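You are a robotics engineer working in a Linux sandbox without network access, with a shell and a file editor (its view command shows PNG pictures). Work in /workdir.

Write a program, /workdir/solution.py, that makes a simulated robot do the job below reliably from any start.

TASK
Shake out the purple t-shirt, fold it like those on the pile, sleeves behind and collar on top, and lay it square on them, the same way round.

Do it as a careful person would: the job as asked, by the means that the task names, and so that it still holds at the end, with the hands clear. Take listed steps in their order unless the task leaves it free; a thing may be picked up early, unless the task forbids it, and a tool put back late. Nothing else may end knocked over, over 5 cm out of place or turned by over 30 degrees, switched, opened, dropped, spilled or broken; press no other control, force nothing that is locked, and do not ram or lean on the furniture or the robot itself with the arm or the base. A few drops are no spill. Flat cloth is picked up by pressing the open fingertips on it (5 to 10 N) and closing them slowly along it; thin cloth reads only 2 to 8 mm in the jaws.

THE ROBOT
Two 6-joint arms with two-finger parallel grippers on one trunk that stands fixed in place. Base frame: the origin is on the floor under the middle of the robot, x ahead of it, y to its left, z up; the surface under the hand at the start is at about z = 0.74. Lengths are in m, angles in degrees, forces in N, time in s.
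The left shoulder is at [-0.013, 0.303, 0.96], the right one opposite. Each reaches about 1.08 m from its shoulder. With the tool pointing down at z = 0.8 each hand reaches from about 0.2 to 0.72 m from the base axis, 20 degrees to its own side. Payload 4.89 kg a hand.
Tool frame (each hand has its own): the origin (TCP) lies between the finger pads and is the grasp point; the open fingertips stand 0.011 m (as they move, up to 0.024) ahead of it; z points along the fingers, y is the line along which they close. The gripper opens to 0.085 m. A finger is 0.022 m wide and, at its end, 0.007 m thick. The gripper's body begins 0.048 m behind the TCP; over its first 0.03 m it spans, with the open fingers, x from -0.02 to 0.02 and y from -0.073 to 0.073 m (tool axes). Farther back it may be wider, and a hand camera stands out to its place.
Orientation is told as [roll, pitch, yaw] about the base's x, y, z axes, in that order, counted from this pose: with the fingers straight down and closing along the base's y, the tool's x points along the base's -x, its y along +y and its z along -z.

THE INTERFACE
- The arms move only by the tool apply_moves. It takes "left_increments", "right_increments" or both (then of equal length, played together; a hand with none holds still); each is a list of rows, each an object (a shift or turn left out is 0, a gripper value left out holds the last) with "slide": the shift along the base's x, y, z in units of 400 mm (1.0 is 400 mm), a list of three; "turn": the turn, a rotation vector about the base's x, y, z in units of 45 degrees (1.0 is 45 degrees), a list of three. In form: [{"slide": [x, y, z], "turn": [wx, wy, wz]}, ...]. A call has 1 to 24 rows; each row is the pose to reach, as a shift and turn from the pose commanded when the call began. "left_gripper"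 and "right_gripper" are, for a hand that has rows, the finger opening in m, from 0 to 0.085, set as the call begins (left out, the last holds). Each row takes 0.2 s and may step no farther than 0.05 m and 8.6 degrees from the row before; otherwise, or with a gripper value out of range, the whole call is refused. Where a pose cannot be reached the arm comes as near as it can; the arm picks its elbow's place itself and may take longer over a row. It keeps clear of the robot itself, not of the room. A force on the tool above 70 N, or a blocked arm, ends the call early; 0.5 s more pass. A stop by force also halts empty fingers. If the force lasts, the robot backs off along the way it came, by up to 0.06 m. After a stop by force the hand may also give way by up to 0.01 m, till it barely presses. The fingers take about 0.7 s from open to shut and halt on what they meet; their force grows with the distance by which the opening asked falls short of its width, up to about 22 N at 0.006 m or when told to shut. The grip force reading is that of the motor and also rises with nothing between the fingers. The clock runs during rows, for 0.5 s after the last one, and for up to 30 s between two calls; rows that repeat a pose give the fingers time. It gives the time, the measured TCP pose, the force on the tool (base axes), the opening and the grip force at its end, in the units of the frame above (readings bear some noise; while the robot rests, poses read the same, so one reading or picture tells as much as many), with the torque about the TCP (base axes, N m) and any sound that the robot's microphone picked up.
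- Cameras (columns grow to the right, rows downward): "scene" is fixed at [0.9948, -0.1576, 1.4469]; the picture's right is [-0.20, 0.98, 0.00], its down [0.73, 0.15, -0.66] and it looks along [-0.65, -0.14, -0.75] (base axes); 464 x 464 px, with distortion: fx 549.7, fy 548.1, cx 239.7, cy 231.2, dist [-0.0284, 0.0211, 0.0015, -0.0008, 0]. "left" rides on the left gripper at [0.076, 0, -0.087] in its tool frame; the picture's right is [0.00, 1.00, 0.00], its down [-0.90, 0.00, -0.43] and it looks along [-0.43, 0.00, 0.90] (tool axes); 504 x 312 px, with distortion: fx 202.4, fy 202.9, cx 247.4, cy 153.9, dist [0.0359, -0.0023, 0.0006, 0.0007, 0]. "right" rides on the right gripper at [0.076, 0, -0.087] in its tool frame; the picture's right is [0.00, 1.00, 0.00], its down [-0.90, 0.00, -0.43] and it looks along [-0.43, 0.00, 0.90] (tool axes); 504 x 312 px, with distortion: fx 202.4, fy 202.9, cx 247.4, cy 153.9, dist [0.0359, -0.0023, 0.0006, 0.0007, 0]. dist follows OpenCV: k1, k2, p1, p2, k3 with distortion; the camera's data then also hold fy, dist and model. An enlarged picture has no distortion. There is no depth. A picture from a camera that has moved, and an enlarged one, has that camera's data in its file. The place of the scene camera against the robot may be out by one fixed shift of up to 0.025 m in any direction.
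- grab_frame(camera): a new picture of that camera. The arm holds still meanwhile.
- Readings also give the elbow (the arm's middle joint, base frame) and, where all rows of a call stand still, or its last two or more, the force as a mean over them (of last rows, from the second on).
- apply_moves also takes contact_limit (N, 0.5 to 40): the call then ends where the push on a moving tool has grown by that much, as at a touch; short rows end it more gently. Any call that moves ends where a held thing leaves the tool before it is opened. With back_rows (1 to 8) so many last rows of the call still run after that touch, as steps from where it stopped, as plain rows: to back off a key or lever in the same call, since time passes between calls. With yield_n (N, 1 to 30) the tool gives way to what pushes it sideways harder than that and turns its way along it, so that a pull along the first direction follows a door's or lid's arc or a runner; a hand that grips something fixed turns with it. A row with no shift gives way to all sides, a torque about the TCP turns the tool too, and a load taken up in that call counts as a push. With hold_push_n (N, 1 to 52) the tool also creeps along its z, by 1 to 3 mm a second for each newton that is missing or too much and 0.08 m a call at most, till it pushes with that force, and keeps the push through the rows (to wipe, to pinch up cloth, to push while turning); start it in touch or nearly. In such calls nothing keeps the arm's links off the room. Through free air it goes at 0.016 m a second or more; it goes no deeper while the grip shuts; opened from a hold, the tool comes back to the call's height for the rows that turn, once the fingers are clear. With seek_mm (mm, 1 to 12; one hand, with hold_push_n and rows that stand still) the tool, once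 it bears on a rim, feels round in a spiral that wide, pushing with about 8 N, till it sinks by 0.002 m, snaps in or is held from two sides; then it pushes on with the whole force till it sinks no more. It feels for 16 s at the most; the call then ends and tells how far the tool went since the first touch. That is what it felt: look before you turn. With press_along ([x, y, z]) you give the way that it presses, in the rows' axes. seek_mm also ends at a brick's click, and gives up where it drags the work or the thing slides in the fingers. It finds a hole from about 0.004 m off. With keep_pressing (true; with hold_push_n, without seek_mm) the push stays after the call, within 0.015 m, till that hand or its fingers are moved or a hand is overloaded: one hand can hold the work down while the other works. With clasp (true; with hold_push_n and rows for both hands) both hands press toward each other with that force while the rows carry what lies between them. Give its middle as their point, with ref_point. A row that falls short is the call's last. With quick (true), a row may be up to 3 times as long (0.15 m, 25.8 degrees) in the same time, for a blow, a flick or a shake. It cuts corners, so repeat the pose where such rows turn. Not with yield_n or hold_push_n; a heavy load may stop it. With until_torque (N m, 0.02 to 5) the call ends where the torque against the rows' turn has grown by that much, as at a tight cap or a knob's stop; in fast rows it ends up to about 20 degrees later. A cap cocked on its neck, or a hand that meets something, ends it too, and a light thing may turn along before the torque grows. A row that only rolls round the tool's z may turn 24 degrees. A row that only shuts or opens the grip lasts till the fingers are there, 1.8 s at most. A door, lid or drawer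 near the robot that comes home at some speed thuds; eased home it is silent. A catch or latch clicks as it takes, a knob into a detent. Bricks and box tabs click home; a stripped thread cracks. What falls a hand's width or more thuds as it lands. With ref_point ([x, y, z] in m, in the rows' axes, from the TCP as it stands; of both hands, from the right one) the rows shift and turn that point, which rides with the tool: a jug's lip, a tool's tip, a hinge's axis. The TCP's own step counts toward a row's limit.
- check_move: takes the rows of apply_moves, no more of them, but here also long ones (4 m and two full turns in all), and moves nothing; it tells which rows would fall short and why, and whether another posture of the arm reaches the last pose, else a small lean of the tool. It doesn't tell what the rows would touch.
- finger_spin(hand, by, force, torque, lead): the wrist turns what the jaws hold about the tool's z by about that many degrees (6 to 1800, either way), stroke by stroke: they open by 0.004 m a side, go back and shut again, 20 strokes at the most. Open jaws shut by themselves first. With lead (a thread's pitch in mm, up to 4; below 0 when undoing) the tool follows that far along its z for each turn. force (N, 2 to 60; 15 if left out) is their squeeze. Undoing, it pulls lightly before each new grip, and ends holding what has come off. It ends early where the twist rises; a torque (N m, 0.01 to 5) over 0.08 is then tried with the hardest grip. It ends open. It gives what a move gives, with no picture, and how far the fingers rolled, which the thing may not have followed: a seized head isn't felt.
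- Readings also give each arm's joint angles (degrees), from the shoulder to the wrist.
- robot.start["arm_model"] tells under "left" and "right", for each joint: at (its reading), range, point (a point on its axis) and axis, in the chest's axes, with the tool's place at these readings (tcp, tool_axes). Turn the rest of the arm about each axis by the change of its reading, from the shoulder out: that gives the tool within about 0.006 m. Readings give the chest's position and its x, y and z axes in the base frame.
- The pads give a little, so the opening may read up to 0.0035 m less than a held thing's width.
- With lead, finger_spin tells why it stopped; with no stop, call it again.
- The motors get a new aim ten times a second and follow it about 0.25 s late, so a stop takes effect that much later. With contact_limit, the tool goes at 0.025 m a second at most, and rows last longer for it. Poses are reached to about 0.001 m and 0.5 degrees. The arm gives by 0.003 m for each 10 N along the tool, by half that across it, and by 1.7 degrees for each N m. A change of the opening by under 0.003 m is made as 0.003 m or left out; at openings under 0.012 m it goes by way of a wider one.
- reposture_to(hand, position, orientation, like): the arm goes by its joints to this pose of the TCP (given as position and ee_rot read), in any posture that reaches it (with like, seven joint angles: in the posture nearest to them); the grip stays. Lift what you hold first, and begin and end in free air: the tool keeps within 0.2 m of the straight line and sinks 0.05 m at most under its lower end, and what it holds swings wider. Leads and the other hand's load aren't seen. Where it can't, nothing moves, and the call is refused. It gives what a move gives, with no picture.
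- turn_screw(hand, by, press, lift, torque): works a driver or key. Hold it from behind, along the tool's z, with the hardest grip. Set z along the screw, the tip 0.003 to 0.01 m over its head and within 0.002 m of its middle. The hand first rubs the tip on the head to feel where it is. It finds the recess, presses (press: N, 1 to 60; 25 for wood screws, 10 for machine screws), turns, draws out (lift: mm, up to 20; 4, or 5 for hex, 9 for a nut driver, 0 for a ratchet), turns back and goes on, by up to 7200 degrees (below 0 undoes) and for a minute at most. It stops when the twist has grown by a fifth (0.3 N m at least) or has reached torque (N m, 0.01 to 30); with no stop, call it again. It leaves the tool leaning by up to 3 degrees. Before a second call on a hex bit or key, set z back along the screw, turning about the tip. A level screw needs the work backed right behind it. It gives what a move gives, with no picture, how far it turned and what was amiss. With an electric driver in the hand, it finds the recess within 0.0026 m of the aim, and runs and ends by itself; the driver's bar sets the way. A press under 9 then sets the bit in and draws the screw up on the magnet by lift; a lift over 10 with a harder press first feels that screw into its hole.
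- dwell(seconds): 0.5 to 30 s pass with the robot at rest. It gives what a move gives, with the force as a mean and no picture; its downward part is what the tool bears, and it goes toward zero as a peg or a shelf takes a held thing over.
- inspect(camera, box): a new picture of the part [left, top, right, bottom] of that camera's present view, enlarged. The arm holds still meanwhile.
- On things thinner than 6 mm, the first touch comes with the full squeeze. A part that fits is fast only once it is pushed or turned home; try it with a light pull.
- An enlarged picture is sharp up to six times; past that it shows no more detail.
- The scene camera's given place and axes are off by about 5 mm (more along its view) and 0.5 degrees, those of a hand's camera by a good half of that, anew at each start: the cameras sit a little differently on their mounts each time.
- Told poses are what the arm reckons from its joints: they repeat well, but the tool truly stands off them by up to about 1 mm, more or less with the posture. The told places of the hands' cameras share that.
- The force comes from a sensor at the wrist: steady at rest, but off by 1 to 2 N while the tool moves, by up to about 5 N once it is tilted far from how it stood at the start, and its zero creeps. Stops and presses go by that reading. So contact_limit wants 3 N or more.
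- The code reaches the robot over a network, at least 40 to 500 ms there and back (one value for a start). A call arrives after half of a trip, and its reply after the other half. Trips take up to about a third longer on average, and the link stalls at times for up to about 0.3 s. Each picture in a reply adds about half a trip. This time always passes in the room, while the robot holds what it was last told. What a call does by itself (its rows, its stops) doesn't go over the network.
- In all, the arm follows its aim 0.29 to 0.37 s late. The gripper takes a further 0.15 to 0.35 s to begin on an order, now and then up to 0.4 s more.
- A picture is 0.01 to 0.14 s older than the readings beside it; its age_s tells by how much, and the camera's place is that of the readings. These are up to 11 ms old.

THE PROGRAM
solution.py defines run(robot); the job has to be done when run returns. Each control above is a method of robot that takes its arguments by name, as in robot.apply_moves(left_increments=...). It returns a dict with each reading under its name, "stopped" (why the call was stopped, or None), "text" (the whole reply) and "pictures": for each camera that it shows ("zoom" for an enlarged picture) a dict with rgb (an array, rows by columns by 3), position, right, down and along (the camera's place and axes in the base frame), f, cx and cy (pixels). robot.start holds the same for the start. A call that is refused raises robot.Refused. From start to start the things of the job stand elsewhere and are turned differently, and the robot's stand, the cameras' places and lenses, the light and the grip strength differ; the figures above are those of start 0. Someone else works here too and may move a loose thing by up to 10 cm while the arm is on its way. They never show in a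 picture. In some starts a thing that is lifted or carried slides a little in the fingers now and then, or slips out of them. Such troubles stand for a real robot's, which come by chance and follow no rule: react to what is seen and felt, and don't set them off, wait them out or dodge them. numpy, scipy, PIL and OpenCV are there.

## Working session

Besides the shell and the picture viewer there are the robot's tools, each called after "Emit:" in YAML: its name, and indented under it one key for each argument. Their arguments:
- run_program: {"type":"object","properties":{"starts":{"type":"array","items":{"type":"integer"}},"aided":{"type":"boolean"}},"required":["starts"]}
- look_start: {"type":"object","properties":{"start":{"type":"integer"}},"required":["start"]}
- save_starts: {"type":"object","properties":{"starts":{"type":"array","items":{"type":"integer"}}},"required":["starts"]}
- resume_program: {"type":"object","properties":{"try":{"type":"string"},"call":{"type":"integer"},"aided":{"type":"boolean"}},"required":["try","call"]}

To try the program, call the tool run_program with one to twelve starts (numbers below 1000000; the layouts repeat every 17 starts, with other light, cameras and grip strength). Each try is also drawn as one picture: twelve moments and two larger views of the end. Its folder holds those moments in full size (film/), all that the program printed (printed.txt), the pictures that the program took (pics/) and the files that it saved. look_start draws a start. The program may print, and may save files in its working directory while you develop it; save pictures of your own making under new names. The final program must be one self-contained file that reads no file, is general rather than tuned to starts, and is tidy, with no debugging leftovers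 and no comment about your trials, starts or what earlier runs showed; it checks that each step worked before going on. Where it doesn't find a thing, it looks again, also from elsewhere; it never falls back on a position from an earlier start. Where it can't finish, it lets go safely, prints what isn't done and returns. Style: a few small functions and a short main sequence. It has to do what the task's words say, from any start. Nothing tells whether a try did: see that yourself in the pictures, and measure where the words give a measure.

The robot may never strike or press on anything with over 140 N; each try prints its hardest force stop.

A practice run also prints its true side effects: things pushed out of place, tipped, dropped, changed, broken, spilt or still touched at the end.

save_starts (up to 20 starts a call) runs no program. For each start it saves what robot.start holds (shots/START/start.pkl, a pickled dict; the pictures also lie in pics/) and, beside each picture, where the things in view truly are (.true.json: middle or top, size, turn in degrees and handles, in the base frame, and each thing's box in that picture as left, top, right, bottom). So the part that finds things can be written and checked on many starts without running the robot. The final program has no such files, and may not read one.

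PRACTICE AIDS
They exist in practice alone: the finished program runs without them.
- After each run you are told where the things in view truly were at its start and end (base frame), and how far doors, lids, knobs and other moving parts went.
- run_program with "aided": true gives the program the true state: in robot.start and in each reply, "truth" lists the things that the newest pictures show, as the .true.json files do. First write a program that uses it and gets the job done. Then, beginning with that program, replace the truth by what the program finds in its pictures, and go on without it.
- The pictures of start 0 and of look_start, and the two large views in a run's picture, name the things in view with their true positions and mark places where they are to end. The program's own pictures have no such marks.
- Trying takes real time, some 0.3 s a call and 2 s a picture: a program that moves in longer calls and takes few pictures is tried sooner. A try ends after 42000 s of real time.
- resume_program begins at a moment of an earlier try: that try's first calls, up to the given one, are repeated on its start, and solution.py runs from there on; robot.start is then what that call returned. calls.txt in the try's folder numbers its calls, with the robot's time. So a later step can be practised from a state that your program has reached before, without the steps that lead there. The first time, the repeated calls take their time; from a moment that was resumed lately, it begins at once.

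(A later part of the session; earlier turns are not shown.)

Emit:
run_program:
  starts: [1,5,15]
  aided: true

```text
start 1: the program ran to its end; ended at 20 s after 11 calls; force stops 0; side effects: tee is still touched; picture: runs/004_start1/film.png
truly, at the start (base frame, m): purple t-shirt middle [0.669, 0.165, 0.772], its own corners (two of the hem, then the upper outer ends) [[0.59, 0.159, 0.741], [0.662, 0.168, 0.741], [0.718, 0.066, 0.741], [0.614, 0.241, 0.741]], the middle of its top edge [0.753, 0.141, 0.745], 20% lying open; folded pink t-shirt middle [0.685, -0.235, 0.771], turned -121.0 degrees; washing tub middle [0.624, 0.552, 0.782], turned -97.0 degrees; folded yellow t-shirt middle [0.682, -0.236, 0.75], turned -122.0 degrees
truly, at the end (base frame, m): purple t-shirt middle [0.543, 0.145, 1.098], its own corners (two of the hem, then the upper outer ends) [[0.538, 0.272, 0.898], [0.545, -0.023, 0.919], [0.55, -0.099, 1.174], [0.549, 0.382, 1.171]], the middle of its top edge [0.553, 0.151, 1.104], 13% lying open
 [0.662, 0.168, 0.741], [0.717, 0.067, 0.741], [0.614, 0.241, 0.741]], 'lies_open': 0.2, 'neck': [0.753, 0.141, 0.745]}
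[pressed] t=5.8 real=50 stop=None 
    l [0.6135, 0.2469, 0.7671] [-0.1, -19.4, -90.0] F[-0.3, -0.1, 2.5] w=0.0396 g=0.2 
    r [0.7173, 0.0681, 0.7674] [0.1, -19.2, 89.9] F[-0.2, -1.8, 1.7] w=0.04 g=0.1
[pinched] t=12.3 real=182 stop=None 
    l [0.6145, 0.2465, 0.7682] [0.2, -19.2, -90.1] F[1.0, 0.0, 8.0] w=0.0041 g=14.6 
    r [0.718, 0.0696, 0.767] [-0.2, -19.5, 90.0] F[-1.0, -1.4, 7.1] w=0.0041 g=13.5
[up] t=15.3 real=240 stop=None 
    l [0.549, 0.3499, 1.1978] [0.0, -19.2, -90.0] F[-0.8, -0.1, -0.2] w=0.0037 g=14.4 
    r [0.5501, -0.0508, 1.1967] [-0.3, -19.5, 89.9] F[-0.1, 0.0, -0.2] w=0.0041 g=14.2
   TRUTH {'name': 'purple t-shirt', 'centre': [0.544, 0.145, 1.063], 'corners': [[0.548, 0.361, 1.178], [0.548, 0.361, 1.178], [0.548, -0.071, 1.178], [0.548, -0.071, 1.178]], 'top_z': 1.193, 'own_corners': [[0.536, 0.27, 0.86], [0.553, -0.028, 0.905], [0.549, -0.05, 1.173], [0.549, 0.335, 1.17]], 'lies_open': 0.22, 'neck': [0.603, 0.137, 1.075]}
[stretch] t=18.8 real=309 stop=stopped in row 2 (left hand): the force on the tool changed by as much as was asked; the commanded pose now lies on the row's line, as far along as the tool got 
    l [0.5488, 0.3984, 1.1976] [-0.1, -19.4, -90.0] F[-0.7, -2.7, 0.2] w=0.0037 g=14.3 
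    r [0.5505, -0.0989, 1.1979] [0.2, -19.3, 89.8] F[0.0, 1.8, 1.1] w=0.0037 g=12.7
   TRUTH {'name': 'purple t-shirt', 'centre': [0.544, 0.145, 1.098], 'corners': [[0.549, -0.12, 1.179], [0.548, 0.409, 1.178], [0.548, 0.409, 1.178], [0.549, -0.12, 1.179]], 'top_z': 1.194, 'own_corners': [[0.539, 0.273, 0.898], [0.547, -0.022, 0.919], [0.55, -0.099, 1.174], [0.549, 0.382, 1.171]], 'lies_open': 0.13, 'neck': [0.553, 0.151, 1.104]}
   TRUTH {'name': 'purple t-shirt', 'centre': [0.543, 0.145, 1.098], 'corners': [[0.548, -0.12, 1.179], [0.548, 0.409, 1.178], [0.548, 0.409, 1.178], [0.548, -0.12, 1.179]], 'top_z': 1.194, 'own_corners': [[0.538, 0.272, 0.898], [0.544, -0.023, 0.919], [0.55, -0.099, 1.174], [0.549, 0.382, 1.171]], 'lies_open': 0.13, 'neck': [0.553, 0.151, 1.104]}
   TRUTH {'name': 'purple t-shirt', 'centre': [0.543, 0.145, 1.098], 'corners': [[0.548, -0.12, 1.179], [0.548, 0.409, 1.178], [0.548, 0.409, 1.178], [0.548, -0.12, 1.179]], 'top_z': 1.194, 'own_corners': [[0.538, 0.272, 0.898], [0.545, -0.023, 0.919], [0.55, -0.099, 1.174], [0.549, 0.382, 1.171]], 'lies_open': 0.13, 'neck': [0.553, 0.151, 1.104]}

start 5: the program ran to its end; ended at 17 s after 10 calls; force stops 0; side effects: tee is still touched; picture: runs/004_start5/film.png
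truly, at the start (base frame, m): purple t-shirt middle [0.616, 0.168, 0.775], its own corners (two of the hem, then the upper outer ends) [[0.623, 0.212, 0.741], [0.643, 0.162, 0.742], [0.626, 0.052, 0.741], [0.558, 0.208, 0.741]], the middle of its top edge [0.615, 0.138, 0.796], 18% lying open; washing tub middle [0.602, 0.562, 0.782], turned -78.0 degrees; folded pink t-shirt middle [0.585, -0.243, 0.771], turned -71.0 degrees; folded yellow t-shirt middle [0.589, -0.245, 0.75], turned -72.0 degrees
truly, at the end (base frame, m): purple t-shirt middle [0.607, 0.168, 0.995], its own corners (two of the hem, then the upper outer ends) [[0.617, 0.134, 0.776], [0.597, 0.212, 0.935], [0.596, 0.161, 1.238], [0.587, 0.216, 0.801]], the middle of its top edge [0.56, 0.13, 1.034], 9% lying open; folded pink t-shirt middle [0.585, -0.243, 0.771], turned -71.0 degrees; folded yellow t-shirt middle [0.589, -0.245, 0.75], turned -72.0 degrees
 [0.616, 0.166, 0.773], 'corners': [[0.722, 0.15, 0.742], [0.617, 0.261, 0.747], [0.512, 0.177, 0.746], [0.624, 0.046, 0.753]], 'top_z': 0.856, 'own_corners': [[0.623, 0.212, 0.741], [0.643, 0.162, 0.742], [0.627, 0.049, 0.741], [0.558, 0.208, 0.741]], 'lies_open': 0.18, 'neck': [0.615, 0.134, 0.793]}
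[pressed] t=5.7 real=46 stop=None 
    l [0.6257, 0.0575, 0.7684] [0.2, -0.1, 0.0] F[-0.9, 1.0, 5.5] w=0.0405 g=0.9 
    r [0.3999, -0.2996, 1.1001] [0.1, -0.1, -0.1] F[0.4, 0.6, 0.6] w=0.0853 g=0.0
[pinched] t=8.2 real=106 stop=None 
    l [0.6259, 0.0574, 0.7689] [-0.1, -0.1, 0.1] F[0.0, 0.7, 6.8] w=0.0032 g=35.5 
    r [0.3998, -0.2997, 1.1001] [0.1, -0.1, -0.1] F[0.5, 0.5, 0.7] w=0.0853 g=0.1
[up] t=12.3 real=170 stop=None 
    l [0.5823, 0.1626, 1.2616] [0.0, -27.9, 0.0] F[-1.4, -0.7, -0.8] w=0.0032 g=35.8 
    r [0.4452, -0.2105, 1.0095] [91.6, -84.0, -24.3] F[3.4, -7.8, -2.3] w=0.0853 g=0.0
   TRUTH {'name': 'purple t-shirt', 'centre': [0.607, 0.17, 0.996], 'corners': [[0.689, 0.17, 0.827], [0.606, 0.245, 0.802], [0.538, 0.128, 0.981], [0.593, 0.093, 0.846]], 'top_z': 1.259, 'own_corners': [[0.632, 0.136, 0.784], [0.595, 0.212, 0.938], [0.596, 0.161, 1.238], [0.589, 0.224, 0.804]], 'lies_open': 0.1, 'neck': [0.555, 0.138, 1.034]}
   TRUTH {'name': 'purple t-shirt', 'centre': [0.609, 0.165, 0.996], 'corners': [[0.687, 0.187, 0.827], [0.598, 0.229, 0.799], [0.548, 0.111, 0.983], [0.621, 0.084, 0.847]], 'top_z': 1.258, 'own_corners': [[0.645, 0.136, 0.785], [0.591, 0.2, 0.937], [0.596, 0.161, 1.238], [0.585, 0.206, 0.803]], 'lies_open': 0.09, 'neck': [0.561, 0.126, 1.035]}
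[shake] t=15.8 real=217 stop=None 
    l [0.5824, 0.1623, 1.2617] [0.0, -27.9, 0.0] F[-1.7, -0.4, -1.0] w=0.0032 g=35.5 
    r [0.445, -0.2106, 1.0096] [91.5, -84.0, -24.2] F[2.8, -7.5, -1.7] w=0.0853 g=0.2
   TRUTH {'name': 'purple t-shirt', 'centre': [0.607, 0.169, 0.995], 'corners': [[0.694, 0.159, 0.839], [0.607, 0.242, 0.804], [0.544, 0.124, 0.865], [0.566, 0.107, 0.882]], 'top_z': 1.258, 'own_corners': [[0.612, 0.135, 0.776], [0.599, 0.213, 0.935], [0.596, 0.161, 1.238], [0.589, 0.217, 0.801]], 'lies_open': 0.09, 'neck': [0.56, 0.131, 1.034]}
   TRUTH {'name': 'purple t-shirt', 'centre': [0.608, 0.168, 0.995], 'corners': [[0.696, 0.165, 0.839], [0.6, 0.243, 0.801], [0.55, 0.118, 0.981], [0.575, 0.099, 0.882]], 'top_z': 1.258, 'own_corners': [[0.619, 0.13, 0.776], [0.599, 0.213, 0.935], [0.596, 0.161, 1.238], [0.59, 0.218, 0.801]], 'lies_open': 0.09, 'neck': [0.562, 0.131, 1.034]}

start 15: the program ran to its end; ended at 15 s after 10 calls; force stops 0; side effects: tee is still touched; picture: runs/004_start15/film.png
truly, at the start (base frame, m): purple t-shirt middle [0.616, 0.142, 0.775], its own corners (two of the hem, then the upper outer ends) [[0.609, 0.098, 0.741], [0.589, 0.148, 0.742], [0.607, 0.257, 0.741], [0.674, 0.102, 0.741]], the middle of its top edge [0.617, 0.171, 0.796], 19% lying open; folded pink t-shirt middle [0.621, -0.225, 0.771], turned -115.0 degrees; washing tub middle [0.586, 0.518, 0.782], turned -91.0 degrees; folded yellow t-shirt middle [0.62, -0.225, 0.75], turned -116.0 degrees
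truly, at the end (base frame, m): purple t-shirt middle [0.589, 0.172, 0.982], its own corners (two of the hem, then the upper outer ends) [[0.544, 0.164, 0.757], [0.638, 0.186, 0.922], [0.589, 0.177, 1.234], [0.615, 0.152, 0.792]], the middle of its top edge [0.673, 0.193, 1.027], 10% lying open; folded pink t-shirt middle [0.621, -0.225, 0.771], turned -115.0 degrees; folded yellow t-shirt middle [0.62, -0.225, 0.75], turned -116.0 degrees
'centre': [0.616, 0.143, 0.773], 'corners': [[0.72, 0.133, 0.747], [0.616, 0.26, 0.749], [0.51, 0.16, 0.742], [0.615, 0.049, 0.747]], 'top_z': 0.855, 'own_corners': [[0.609, 0.098, 0.741], [0.589, 0.148, 0.742], [0.606, 0.257, 0.741], [0.674, 0.102, 0.741]], 'lies_open': 0.19, 'neck': [0.617, 0.175, 0.793]}
[pressed] t=4.8 real=35 stop=None 
    l [0.607, 0.252, 0.7691] [-0.1, 0.0, 0.0] F[-0.1, 0.0, 2.6] w=0.0406 g=0.1 
    r [0.3998, -0.2996, 1.0995] [0.0, -0.1, 0.0] F[0.6, 0.4, 0.0] w=0.085 g=0.0
[pinched] t=7.0 real=78 stop=None 
    l [0.607, 0.2517, 0.7693] [-0.2, -0.1, 0.0] F[0.1, -0.9, 5.5] w=0.0031 g=28.2 
    r [0.3997, -0.2997, 1.0995] [0.0, -0.1, 0.0] F[0.4, 0.2, -0.1] w=0.085 g=0.0
[up] t=11.0 real=151 stop=None 
    l [0.5813, 0.1757, 1.2629] [0.0, -27.8, 0.0] F[0.0, -0.7, -0.2] w=0.0031 g=27.3 
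    r [0.4451, -0.2108, 1.0105] [91.4, -83.9, -24.1] F[0.1, -1.4, 0.5] w=0.085 g=0.0
   TRUTH {'name': 'purple t-shirt', 'centre': [0.59, 0.171, 0.983], 'corners': [[0.708, 0.182, 0.981], [0.581, 0.234, 0.896], [0.514, 0.215, 0.843], [0.574, 0.107, 0.813]], 'top_z': 1.255, 'own_corners': [[0.545, 0.152, 0.768], [0.636, 0.199, 0.927], [0.589, 0.177, 1.234], [0.625, 0.154, 0.798]], 'lies_open': 0.11, 'neck': [0.683, 0.184, 1.03]}
   TRUTH {'name': 'purple t-shirt', 'centre': [0.586, 0.179, 0.983], 'corners': [[0.696, 0.209, 0.979], [0.575, 0.244, 0.898], [0.503, 0.203, 0.831], [0.576, 0.119, 0.827]], 'top_z': 1.255, 'own_corners': [[0.543, 0.164, 0.768], [0.631, 0.209, 0.928], [0.589, 0.177, 1.234], [0.617, 0.17, 0.797]], 'lies_open': 0.11, 'neck': [0.673, 0.202, 1.029]}
[shake] t=14.4 real=209 stop=None 
    l [0.5815, 0.1757, 1.2626] [0.1, -27.8, 0.0] F[0.7, -1.2, -0.7] w=0.0031 g=27.5 
    r [0.4448, -0.211, 1.0104] [91.5, -83.9, -24.1] F[0.4, -0.9, -0.5] w=0.085 g=0.0
   TRUTH {'name': 'purple t-shirt', 'centre': [0.587, 0.175, 0.982], 'corners': [[0.701, 0.183, 0.978], [0.516, 0.246, 0.848], [0.543, 0.127, 0.827], [0.696, 0.178, 0.984]], 'top_z': 1.255, 'own_corners': [[0.532, 0.175, 0.758], [0.636, 0.185, 0.922], [0.589, 0.177, 1.234], [0.611, 0.154, 0.791]], 'lies_open': 0.11, 'neck': [0.677, 0.184, 1.027]}
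   TRUTH {'name': 'purple t-shirt', 'centre': [0.59, 0.172, 0.982], 'corners': [[0.698, 0.194, 0.977], [0.523, 0.241, 0.846], [0.551, 0.121, 0.827], [0.628, 0.131, 0.855]], 'top_z': 1.255, 'own_corners': [[0.547, 0.168, 0.757], [0.639, 0.182, 0.923], [0.589, 0.177, 1.234], [0.614, 0.151, 0.792]], 'lies_open': 0.1, 'neck': [0.675, 0.19, 1.028]}
```

```bash
cd /workdir; ls runs; for d in runs/00[456]*; do echo $d; cut -c1-420 $d/printed.txt; done
```

```text
002_start1
003_start1
004_start1
004_start15
004_start5
runs/004_start1
   TRUTH {'name': 'purple t-shirt', 'centre': [0.669, 0.165, 0.772], 'corners': [[0.767, 0.12, 0.742], [0.598, 0.263, 0.744], [0.568, 0.215, 0.744], [0.716, 0.047, 0.748]], 'top_z': 0.851, 'own_corners': [[0.59, 0.159, 0.741], [0.662, 0.168, 0.741], [0.718, 0.066, 0.741], [0.614, 0.241, 0.741]], 'lies_open': 0.2, 'neck': [0.753, 0.141, 0.745]}
[down] t=3.5 real=11 stop=None 
    l [0.614, 0.249, 0.7726] [-0.2, -19.5, -90.1] F[-0.6, -0.4, 1.3] w=0.0396 g=0.0 
    r [0.7179, 0.0661, 0.7736] [0.0, -19.3, 90.0] F[-0.3, -0.4, 1.0] w=0.04 g=0.0
   TRUTH {'name': 'purple t-shirt', 'centre': [0.669, 0.165, 0.771], 'corners': [[0.767, 0.12, 0.742], [0.598, 0.263, 0.744], [0.569, 0.21, 0.742], [0.716, 0.047, 0.745]], 'top_z': 0.851, 'own_corners': [[0.59, 0.159, 0.741], [0.662, 0.168, 0.741], [0.717, 0.067, 0.741], [0.614, 0.241, 0.741]], 'lies_open': 0.2, 'neck': [0.753, 0.141, 0.745]}
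   TRUTH {'name': 'purple t-shirt', 'centre': [0.669, 0.165, 0.771], 'corners': [[0.767, 0.12, 0.742], [0.598, 0.263, 0.744], [0.569, 0.21, 0.742], [0.716, 0.047, 0.745]], 'top_z': 0.851, 'own_corners': [[0.59, 0.159, 0.741], [0.662, 0.168, 0.741], [0.717, 0.067, 0.741], [0.614, 0.241, 0.741]], 'lies_open': 0.2, 'neck': [0.753, 0.141, 0.745]}
[pressed] t=5.8 real=50 stop=None 
    l [0.6135, 0.2469, 0.7671] [-0.1, -19.4, -90.0] F[-0.3, -0.1, 2.5] w=0.0396 g=0.2 
    r [0.7173, 0.0681, 0.7674] [0.1, -19.2, 89.9] F[-0.2, -1.8, 1.7] w=0.04 g=0.1
[pinched] t=12.3 real=182 stop=None 
    l [0.6145, 0.2465, 0.7682] [0.2, -19.2, -90.1] F[1.0, 0.0, 8.0] w=0.0041 g=14.6 
    r [0.718, 0.0696, 0.767] [-0.2, -19.5, 90.0] F[-1.0, -1.4, 7.1] w=0.0041 g=13.5
[up] t=15.3 real=240 stop=None 
    l [0.549, 0.3499, 1.1978] [0.0, -19.2, -90.0] F[-0.8, -0.1, -0.2] w=0.0037 g=14.4 
    r [0.5501, -0.0508, 1.1967] [-0.3, -19.5, 89.9] F[-0.1, 0.0, -0.2] w=0.0041 g=14.2
   TRUTH {'name': 'purple t-shirt', 'centre': [0.544, 0.145, 1.063], 'corners': [[0.548, 0.361, 1.178], [0.548, 0.361, 1.178], [0.548, -0.071, 1.178], [0.548, -0.071, 1.178]], 'top_z': 1.193, 'own_corners': [[0.536, 0.27, 0.86], [0.553, -0.028, 0.905], [0.549, -0.05, 1.173], [0.549, 0.335, 1.17]], 'lies_open': 0.22, 'neck': [0.603, 0.137, 1.075]}
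[stretch] t=18.8 real=309 stop=stopped in row 2 (left hand): the force on the tool changed by as much as was asked; the commanded pose now lies on the row's line, as far along as the tool got 
    l [0.5488, 0.3984, 1.1976] [-0.1, -19.4, -90.0] F[-0.7, -2.7, 0.2] w=0.0037 g=14.3 
    r [0.5505, -0.0989, 1.1979] [0.2, -19.3, 89.8] F[0.0, 1.8, 1.1] w=0.0037 g=12.7
   TRUTH {'name': 'purple t-shirt', 'centre': [0.544, 0.145, 1.098], 'corners': [[0.549, -0.12, 1.179], [0.548, 0.409, 1.178], [0.548, 0.409, 1.178], [0.549, -0.12, 1.179]], 'top_z': 1.194, 'own_corners': [[0.539, 0.273, 0.898], [0.547, -0.022, 0.919], [0.55, -0.099, 1.174], [0.549, 0.382, 1.171]], 'lies_open': 0.13, 'neck': [0.553, 0.151, 1.104]}
   TRUTH {'name': 'purple t-shirt', 'centre': [0.543, 0.145, 1.098], 'corners': [[0.548, -0.12, 1.179], [0.548, 0.409, 1.178], [0.548, 0.409, 1.178], [0.548, -0.12, 1.179]], 'top_z': 1.194, 'own_corners': [[0.538, 0.272, 0.898], [0.544, -0.023, 0.919], [0.55, -0.099, 1.174], [0.549, 0.382, 1.171]], 'lies_open': 0.13, 'neck': [0.553, 0.151, 1.104]}
   TRUTH {'name': 'purple t-shirt', 'centre': [0.543, 0.145, 1.098], 'corners': [[0.548, -0.12, 1.179], [0.548, 0.409, 1.178], [0.548, 0.409, 1.178], [0.548, -0.12, 1.179]], 'top_z': 1.194, 'own_corners': [[0.538, 0.272, 0.898], [0.545, -0.023, 0.919], [0.55, -0.099, 1.174], [0.549, 0.382, 1.171]], 'lies_open': 0.13, 'neck': [0.553, 0.151, 1.104]}
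runs/004_start15
   TRUTH {'name': 'purple t-shirt', 'centre': [0.616, 0.142, 0.775], 'corners': [[0.72, 0.133, 0.747], [0.61, 0.261, 0.751], [0.51, 0.16, 0.742], [0.615, 0.048, 0.747]], 'top_z': 0.857, 'own_corners': [[0.609, 0.098, 0.741], [0.589, 0.148, 0.742], [0.607, 0.257, 0.741], [0.674, 0.102, 0.741]], 'lies_open': 0.19, 'neck': [0.617, 0.171, 0.796]}
[down] t=2.8 real=9 stop=None 
    l [0.6069, 0.2515, 0.7733] [-0.1, 0.0, 0.0] F[0.3, 0.0, 1.5] w=0.0406 g=0.1 
    r [0.3995, -0.2996, 1.0996] [0.0, -0.1, 0.0] F[0.0, 0.3, -0.5] w=0.085 g=0.0
   TRUTH {'name': 'purple t-shirt', 'centre': [0.616, 0.143, 0.773], 'corners': [[0.72, 0.133, 0.747], [0.616, 0.26, 0.749], [0.51, 0.16, 0.742], [0.615, 0.049, 0.747]], 'top_z': 0.855, 'own_corners': [[0.609, 0.098, 0.741], [0.589, 0.148, 0.742], [0.606, 0.257, 0.741], [0.674, 0.102, 0.741]], 'lies_open': 0.19, 'neck': [0.617, 0.175, 0.793]}
[pressed] t=4.8 real=35 stop=None 
    l [0.607, 0.252, 0.7691] [-0.1, 0.0, 0.0] F[-0.1, 0.0, 2.6] w=0.0406 g=0.1 
    r [0.3998, -0.2996, 1.0995] [0.0, -0.1, 0.0] F[0.6, 0.4, 0.0] w=0.085 g=0.0
[pinched] t=7.0 real=78 stop=None 
    l [0.607, 0.2517, 0.7693] [-0.2, -0.1, 0.0] F[0.1, -0.9, 5.5] w=0.0031 g=28.2 
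    r [0.3997, -0.2997, 1.0995] [0.0, -0.1, 0.0] F[0.4, 0.2, -0.1] w=0.085 g=0.0
[up] t=11.0 real=151 stop=None 
    l [0.5813, 0.1757, 1.2629] [0.0, -27.8, 0.0] F[0.0, -0.7, -0.2] w=0.0031 g=27.3 
    r [0.4451, -0.2108, 1.0105] [91.4, -83.9, -24.1] F[0.1, -1.4, 0.5] w=0.085 g=0.0
   TRUTH {'name': 'purple t-shirt', 'centre': [0.59, 0.171, 0.983], 'corners': [[0.708, 0.182, 0.981], [0.581, 0.234, 0.896], [0.514, 0.215, 0.843], [0.574, 0.107, 0.813]], 'top_z': 1.255, 'own_corners': [[0.545, 0.152, 0.768], [0.636, 0.199, 0.927], [0.589, 0.177, 1.234], [0.625, 0.154, 0.798]], 'lies_open': 0.11, 'neck': [0.683, 0.184, 1.03]}
   TRUTH {'name': 'purple t-shirt', 'centre': [0.586, 0.179, 0.983], 'corners': [[0.696, 0.209, 0.979], [0.575, 0.244, 0.898], [0.503, 0.203, 0.831], [0.576, 0.119, 0.827]], 'top_z': 1.255, 'own_corners': [[0.543, 0.164, 0.768], [0.631, 0.209, 0.928], [0.589, 0.177, 1.234], [0.617, 0.17, 0.797]], 'lies_open': 0.11, 'neck': [0.673, 0.202, 1.029]}
[shake] t=14.4 real=209 stop=None 
    l [0.5815, 0.1757, 1.2626] [0.1, -27.8, 0.0] F[0.7, -1.2, -0.7] w=0.0031 g=27.5 
    r [0.4448, -0.211, 1.0104] [91.5, -83.9, -24.1] F[0.4, -0.9, -0.5] w=0.085 g=0.0
   TRUTH {'name': 'purple t-shirt', 'centre': [0.587, 0.175, 0.982], 'corners': [[0.701, 0.183, 0.978], [0.516, 0.246, 0.848], [0.543, 0.127, 0.827], [0.696, 0.178, 0.984]], 'top_z': 1.255, 'own_corners': [[0.532, 0.175, 0.758], [0.636, 0.185, 0.922], [0.589, 0.177, 1.234], [0.611, 0.154, 0.791]], 'lies_open': 0.11, 'neck': [0.677, 0.184, 1.027]}
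   TRUTH {'name': 'purple t-shirt', 'centre': [0.59, 0.172, 0.982], 'corners': [[0.698, 0.194, 0.977], [0.523, 0.241, 0.846], [0.551, 0.121, 0.827], [0.628, 0.131, 0.855]], 'top_z': 1.255, 'own_corners': [[0.547, 0.168, 0.757], [0.639, 0.182, 0.923], [0.589, 0.177, 1.234], [0.614, 0.151, 0.792]], 'lies_open': 0.1, 'neck': [0.675, 0.19, 1.028]}
runs/004_start5
   TRUTH {'name': 'purple t-shirt', 'centre': [0.616, 0.168, 0.775], 'corners': [[0.722, 0.15, 0.742], [0.617, 0.261, 0.747], [0.512, 0.177, 0.747], [0.622, 0.048, 0.751]], 'top_z': 0.857, 'own_corners': [[0.623, 0.212, 0.741], [0.643, 0.162, 0.742], [0.626, 0.052, 0.741], [0.558, 0.208, 0.741]], 'lies_open': 0.18, 'neck': [0.615, 0.138, 0.796]}
[down] t=3.6 real=12 stop=None 
    l [0.6251, 0.0572, 0.7732] [0.0, 0.1, 0.0] F[-0.4, 0.4, 0.5] w=0.0405 g=0.2 
    r [0.3999, -0.2996, 1.1] [0.1, -0.1, 0.0] F[-0.2, 0.0, 0.3] w=0.0853 g=0.0
   TRUTH {'name': 'purple t-shirt', 'centre': [0.616, 0.166, 0.773], 'corners': [[0.722, 0.15, 0.742], [0.617, 0.261, 0.747], [0.512, 0.177, 0.746], [0.624, 0.046, 0.753]], 'top_z': 0.856, 'own_corners': [[0.623, 0.212, 0.741], [0.643, 0.162, 0.742], [0.627, 0.049, 0.741], [0.558, 0.208, 0.741]], 'lies_open': 0.18, 'neck': [0.615, 0.134, 0.793]}
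[pressed] t=5.7 real=46 stop=None 
    l [0.6257, 0.0575, 0.7684] [0.2, -0.1, 0.0] F[-0.9, 1.0, 5.5] w=0.0405 g=0.9 
    r [0.3999, -0.2996, 1.1001] [0.1, -0.1, -0.1] F[0.4, 0.6, 0.6] w=0.0853 g=0.0
[pinched] t=8.2 real=106 stop=None 
    l [0.6259, 0.0574, 0.7689] [-0.1, -0.1, 0.1] F[0.0, 0.7, 6.8] w=0.0032 g=35.5 
    r [0.3998, -0.2997, 1.1001] [0.1, -0.1, -0.1] F[0.5, 0.5, 0.7] w=0.0853 g=0.1
[up] t=12.3 real=170 stop=None 
    l [0.5823, 0.1626, 1.2616] [0.0, -27.9, 0.0] F[-1.4, -0.7, -0.8] w=0.0032 g=35.8 
    r [0.4452, -0.2105, 1.0095] [91.6, -84.0, -24.3] F[3.4, -7.8, -2.3] w=0.0853 g=0.0
   TRUTH {'name': 'purple t-shirt', 'centre': [0.607, 0.17, 0.996], 'corners': [[0.689, 0.17, 0.827], [0.606, 0.245, 0.802], [0.538, 0.128, 0.981], [0.593, 0.093, 0.846]], 'top_z': 1.259, 'own_corners': [[0.632, 0.136, 0.784], [0.595, 0.212, 0.938], [0.596, 0.161, 1.238], [0.589, 0.224, 0.804]], 'lies_open': 0.1, 'neck': [0.555, 0.138, 1.034]}
   TRUTH {'name': 'purple t-shirt', 'centre': [0.609, 0.165, 0.996], 'corners': [[0.687, 0.187, 0.827], [0.598, 0.229, 0.799], [0.548, 0.111, 0.983], [0.621, 0.084, 0.847]], 'top_z': 1.258, 'own_corners': [[0.645, 0.136, 0.785], [0.591, 0.2, 0.937], [0.596, 0.161, 1.238], [0.585, 0.206, 0.803]], 'lies_open': 0.09, 'neck': [0.561, 0.126, 1.035]}
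[shake] t=15.8 real=217 stop=None 
    l [0.5824, 0.1623, 1.2617] [0.0, -27.9, 0.0] F[-1.7, -0.4, -1.0] w=0.0032 g=35.5 
    r [0.445, -0.2106, 1.0096] [91.5, -84.0, -24.2] F[2.8, -7.5, -1.7] w=0.0853 g=0.2
   TRUTH {'name': 'purple t-shirt', 'centre': [0.607, 0.169, 0.995], 'corners': [[0.694, 0.159, 0.839], [0.607, 0.242, 0.804], [0.544, 0.124, 0.865], [0.566, 0.107, 0.882]], 'top_z': 1.258, 'own_corners': [[0.612, 0.135, 0.776], [0.599, 0.213, 0.935], [0.596, 0.161, 1.238], [0.589, 0.217, 0.801]], 'lies_open': 0.09, 'neck': [0.56, 0.131, 1.034]}
   TRUTH {'name': 'purple t-shirt', 'centre': [0.608, 0.168, 0.995], 'corners': [[0.696, 0.165, 0.839], [0.6, 0.243, 0.801], [0.55, 0.118, 0.981], [0.575, 0.099, 0.882]], 'top_z': 1.258, 'own_corners': [[0.619, 0.13, 0.776], [0.599, 0.213, 0.935], [0.596, 0.161, 1.238], [0.59, 0.218, 0.801]], 'lies_open': 0.09, 'neck': [0.562, 0.131, 1.034]}
```

View /workdir/runs/004_start1/film.png

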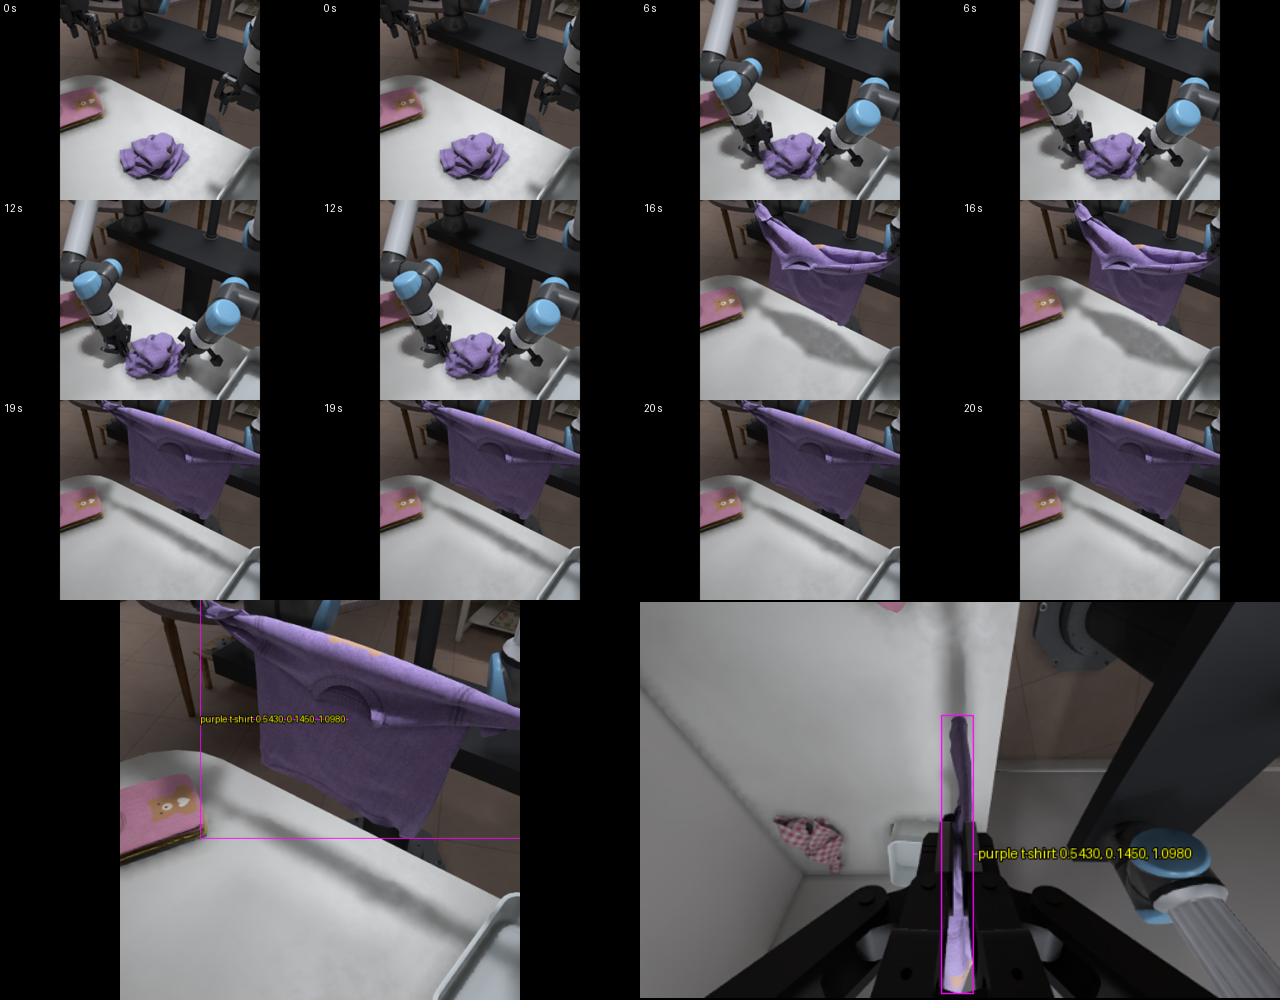

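```bash
cd /workdir; cat > dev/tile.py <<'E'
import sys, cv2, numpy as np, os
def tile(files, out='/workdir/v/a.png', cols=3, w=504, h=312):
    ims=[]
    for f in files:
        im=cv2.imread(f) if isinstance(f,str) else f
        s=min(w/im.shape[1],h/im.shape[0]); im=cv2.resize(im,None,fx=s,fy=s,interpolation=cv2.INTER_AREA if s<1 else cv2.INTER_CUBIC)[:h,:w]
        c=np.zeros((h,w,3),np.uint8); c[:im.shape[0],:im.shape[1]]=im
        if isinstance(f,str): cv2.putText(c,'/'.join(x for x in f.split('/')[-3:] if x not in('pics','runs','film')).replace('.png','').replace('start','s'),(3,13),0,.42,(0,255,255),1)
        ims.append(c)
    while len(ims)%cols: ims.append(np.zeros((h,w,3),np.uint8))
    cv2.imwrite(out,np.vstack([np.hstack(ims[i:i+cols]) for i in range(0,len(ims),cols)]))
if __name__=='__main__':
    tile(sys.argv[4:],cols=int(sys.argv[1]),w=int(sys.argv[2]),h=int(sys.argv[3]))
E
python3 dev/tile.py 3 504 330 runs/004_start5/pics/0{07,08,10,11}*.png runs/004_start15/pics/0{08,11}*.png; ls runs/004_start5/pics/*.png
```

```text
runs/004_start5/pics/000_left.png
runs/004_start5/pics/000_right.png
runs/004_start5/pics/000_scene.png
runs/004_start5/pics/002_left.png
runs/004_start5/pics/008_scene.png
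runs/004_start5/pics/009_right.png
runs/004_start5/pics/011_scene.png
runs/004_start5/pics/012_right.png[ WARN:0@0.009] global loadsave.cpp:275 findDecoder imread_('runs/004_start5/pics/007*.png'): can't open/read file: check file path/integrity
Traceback (most recent call last):
  File "/workdir/dev/tile.py", line 13, in <module>
    tile(sys.argv[4:],cols=int(sys.argv[1]),w=int(sys.argv[2]),h=int(sys.argv[3]))
    ~~~~^^^^^^^^^^^^^^^^^^^^^^^^^^^^^^^^^^^^^^^^^^^^^^^^^^^^^^^^^^^^^^^^^^^^^^^^^^
  File "/workdir/dev/tile.py", line 6, in tile
    s=min(w/im.shape[1],h/im.shape[0]); im=cv2.resize(im,None,fx=s,fy=s,interpolation=cv2.INTER_AREA if s<1 else cv2.INTER_CUBIC)[:h,:w]
            ^^^^^^^^
AttributeError: 'NoneType' object has no attribute 'shape'
```

View /workdir/v/a.png

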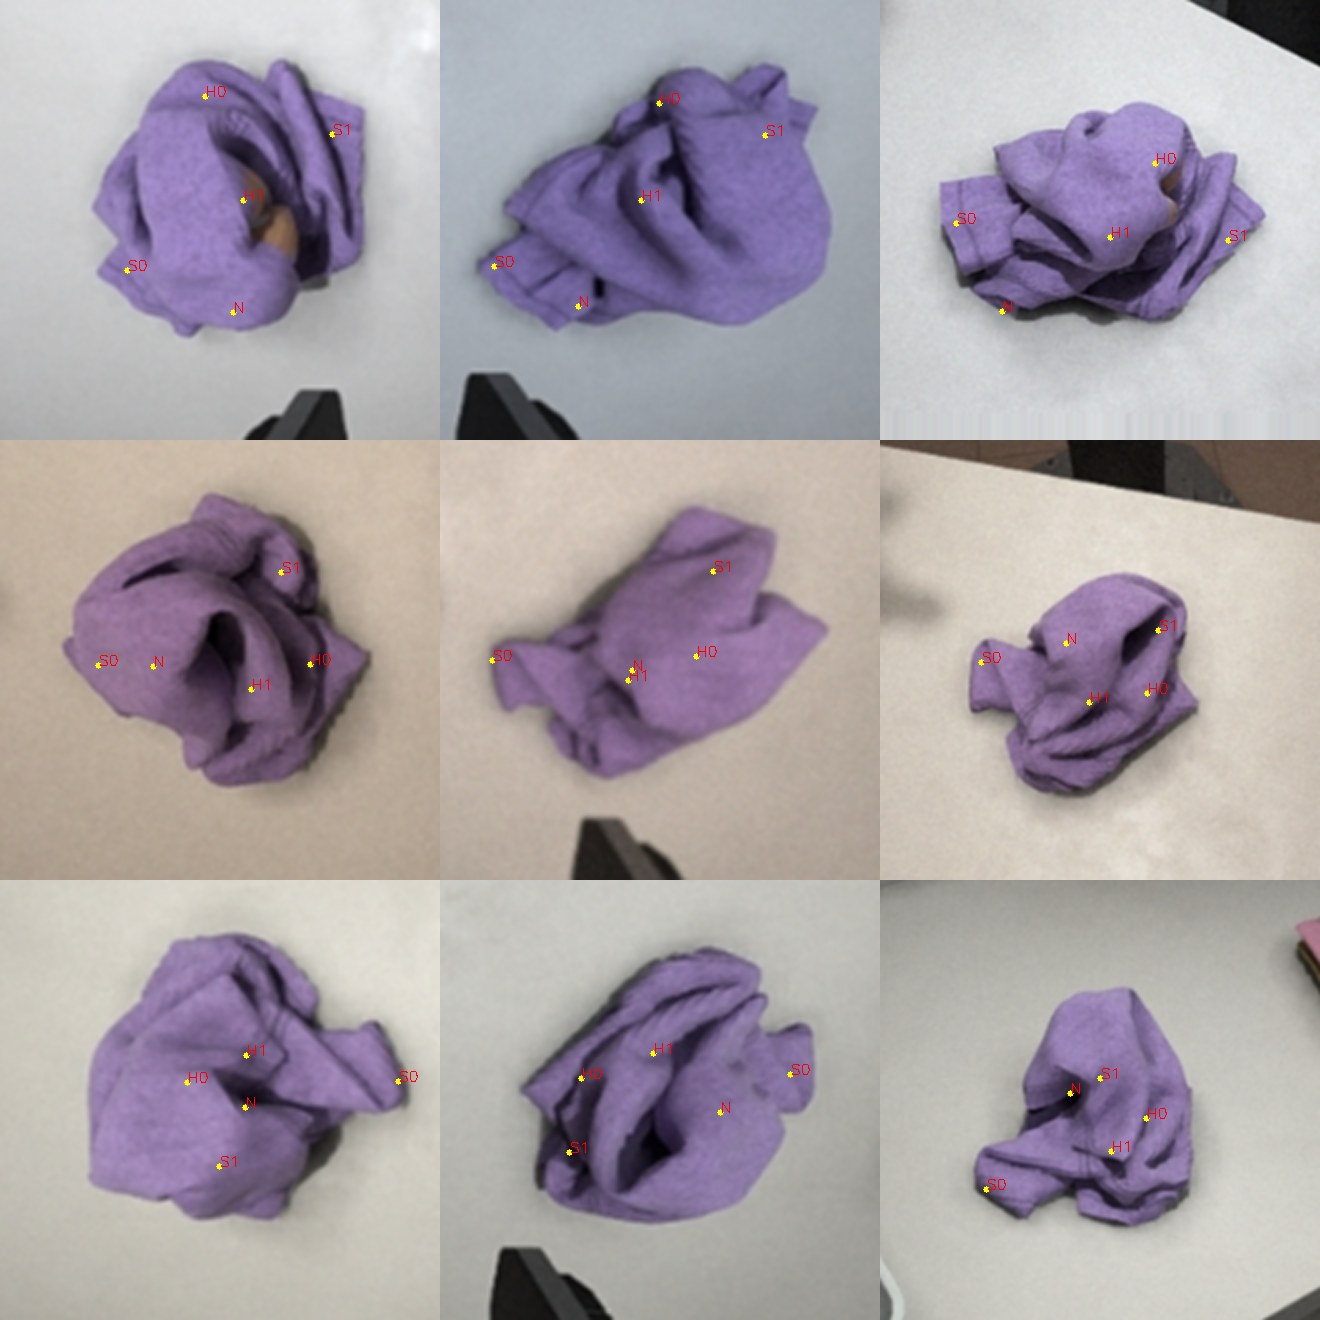

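```bash
cd /workdir; python3 dev/tile.py 3 440 310 runs/004_start5/pics/0{08,09,12}*.png runs/004_start15/pics/0{11,09,12}*.png; cat runs/004_start1/calls.txt
```

```text
1 3.5 s apply_moves
2 3.7 s grab_frame
3 4.1 s grab_frame
4 5.8 s apply_moves
5 12.3 s apply_moves
6 15.3 s apply_moves
7 15.5 s grab_frame
8 18.8 s apply_moves
9 19.0 s grab_frame
10 19.3 s grab_frame
11 19.8 s grab_frame[ WARN:0@0.034] global loadsave.cpp:275 findDecoder imread_('runs/004_start15/pics/009*.png'): can't open/read file: check file path/integrity
Traceback (most recent call last):
  File "/workdir/dev/tile.py", line 13, in <module>
    tile(sys.argv[4:],cols=int(sys.argv[1]),w=int(sys.argv[2]),h=int(sys.argv[3]))
    ~~~~^^^^^^^^^^^^^^^^^^^^^^^^^^^^^^^^^^^^^^^^^^^^^^^^^^^^^^^^^^^^^^^^^^^^^^^^^^
  File "/workdir/dev/tile.py", line 6, in tile
    s=min(w/im.shape[1],h/im.shape[0]); im=cv2.resize(im,None,fx=s,fy=s,interpolation=cv2.INTER_AREA if s<1 else cv2.INTER_CUBIC)[:h,:w]
            ^^^^^^^^
AttributeError: 'NoneType' object has no attribute 'shape'
```

View /workdir/v/a.png

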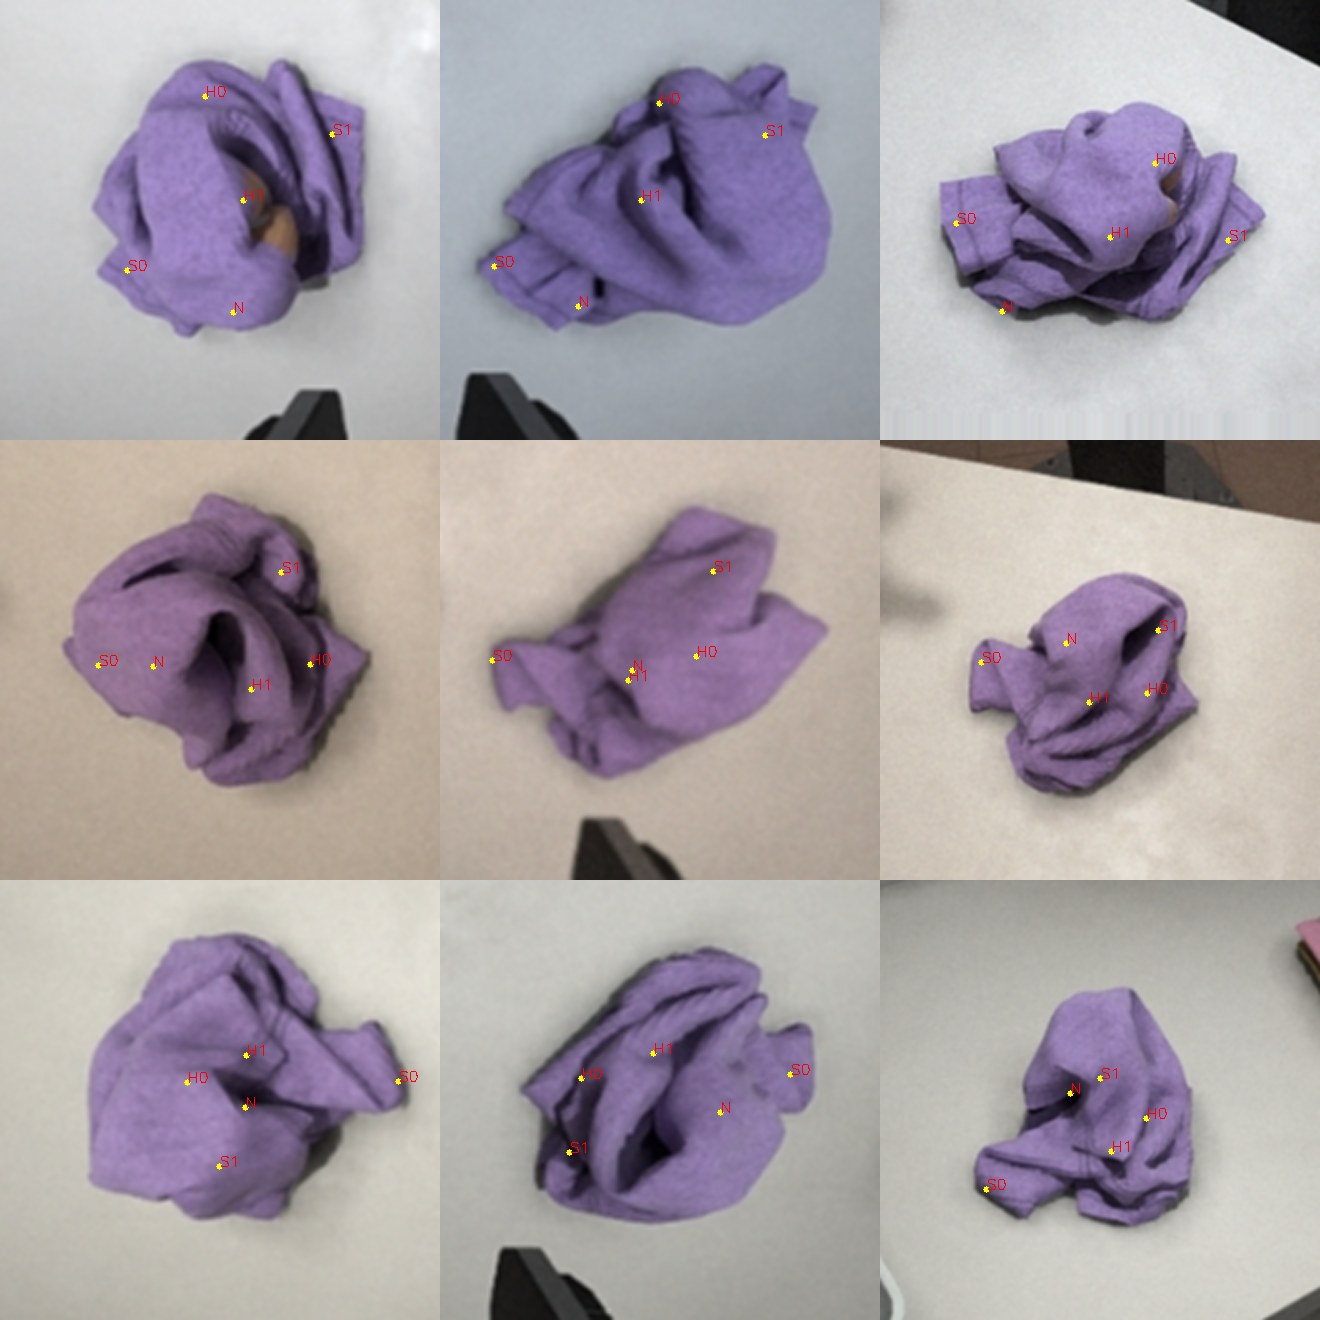

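```bash
cd /workdir; sed -i 's/tile(sys.argv\[4:\]/tile([f for f in sys.argv[4:] if os.path.exists(f)]/' dev/tile.py; rm v/a.png; python3 dev/tile.py 4 380 280 runs/004_start5/pics/0{08,09,11,12}*.png runs/004_start15/pics/0{07,08,09,10,11,12}*.png
```

```text
(no output)
```

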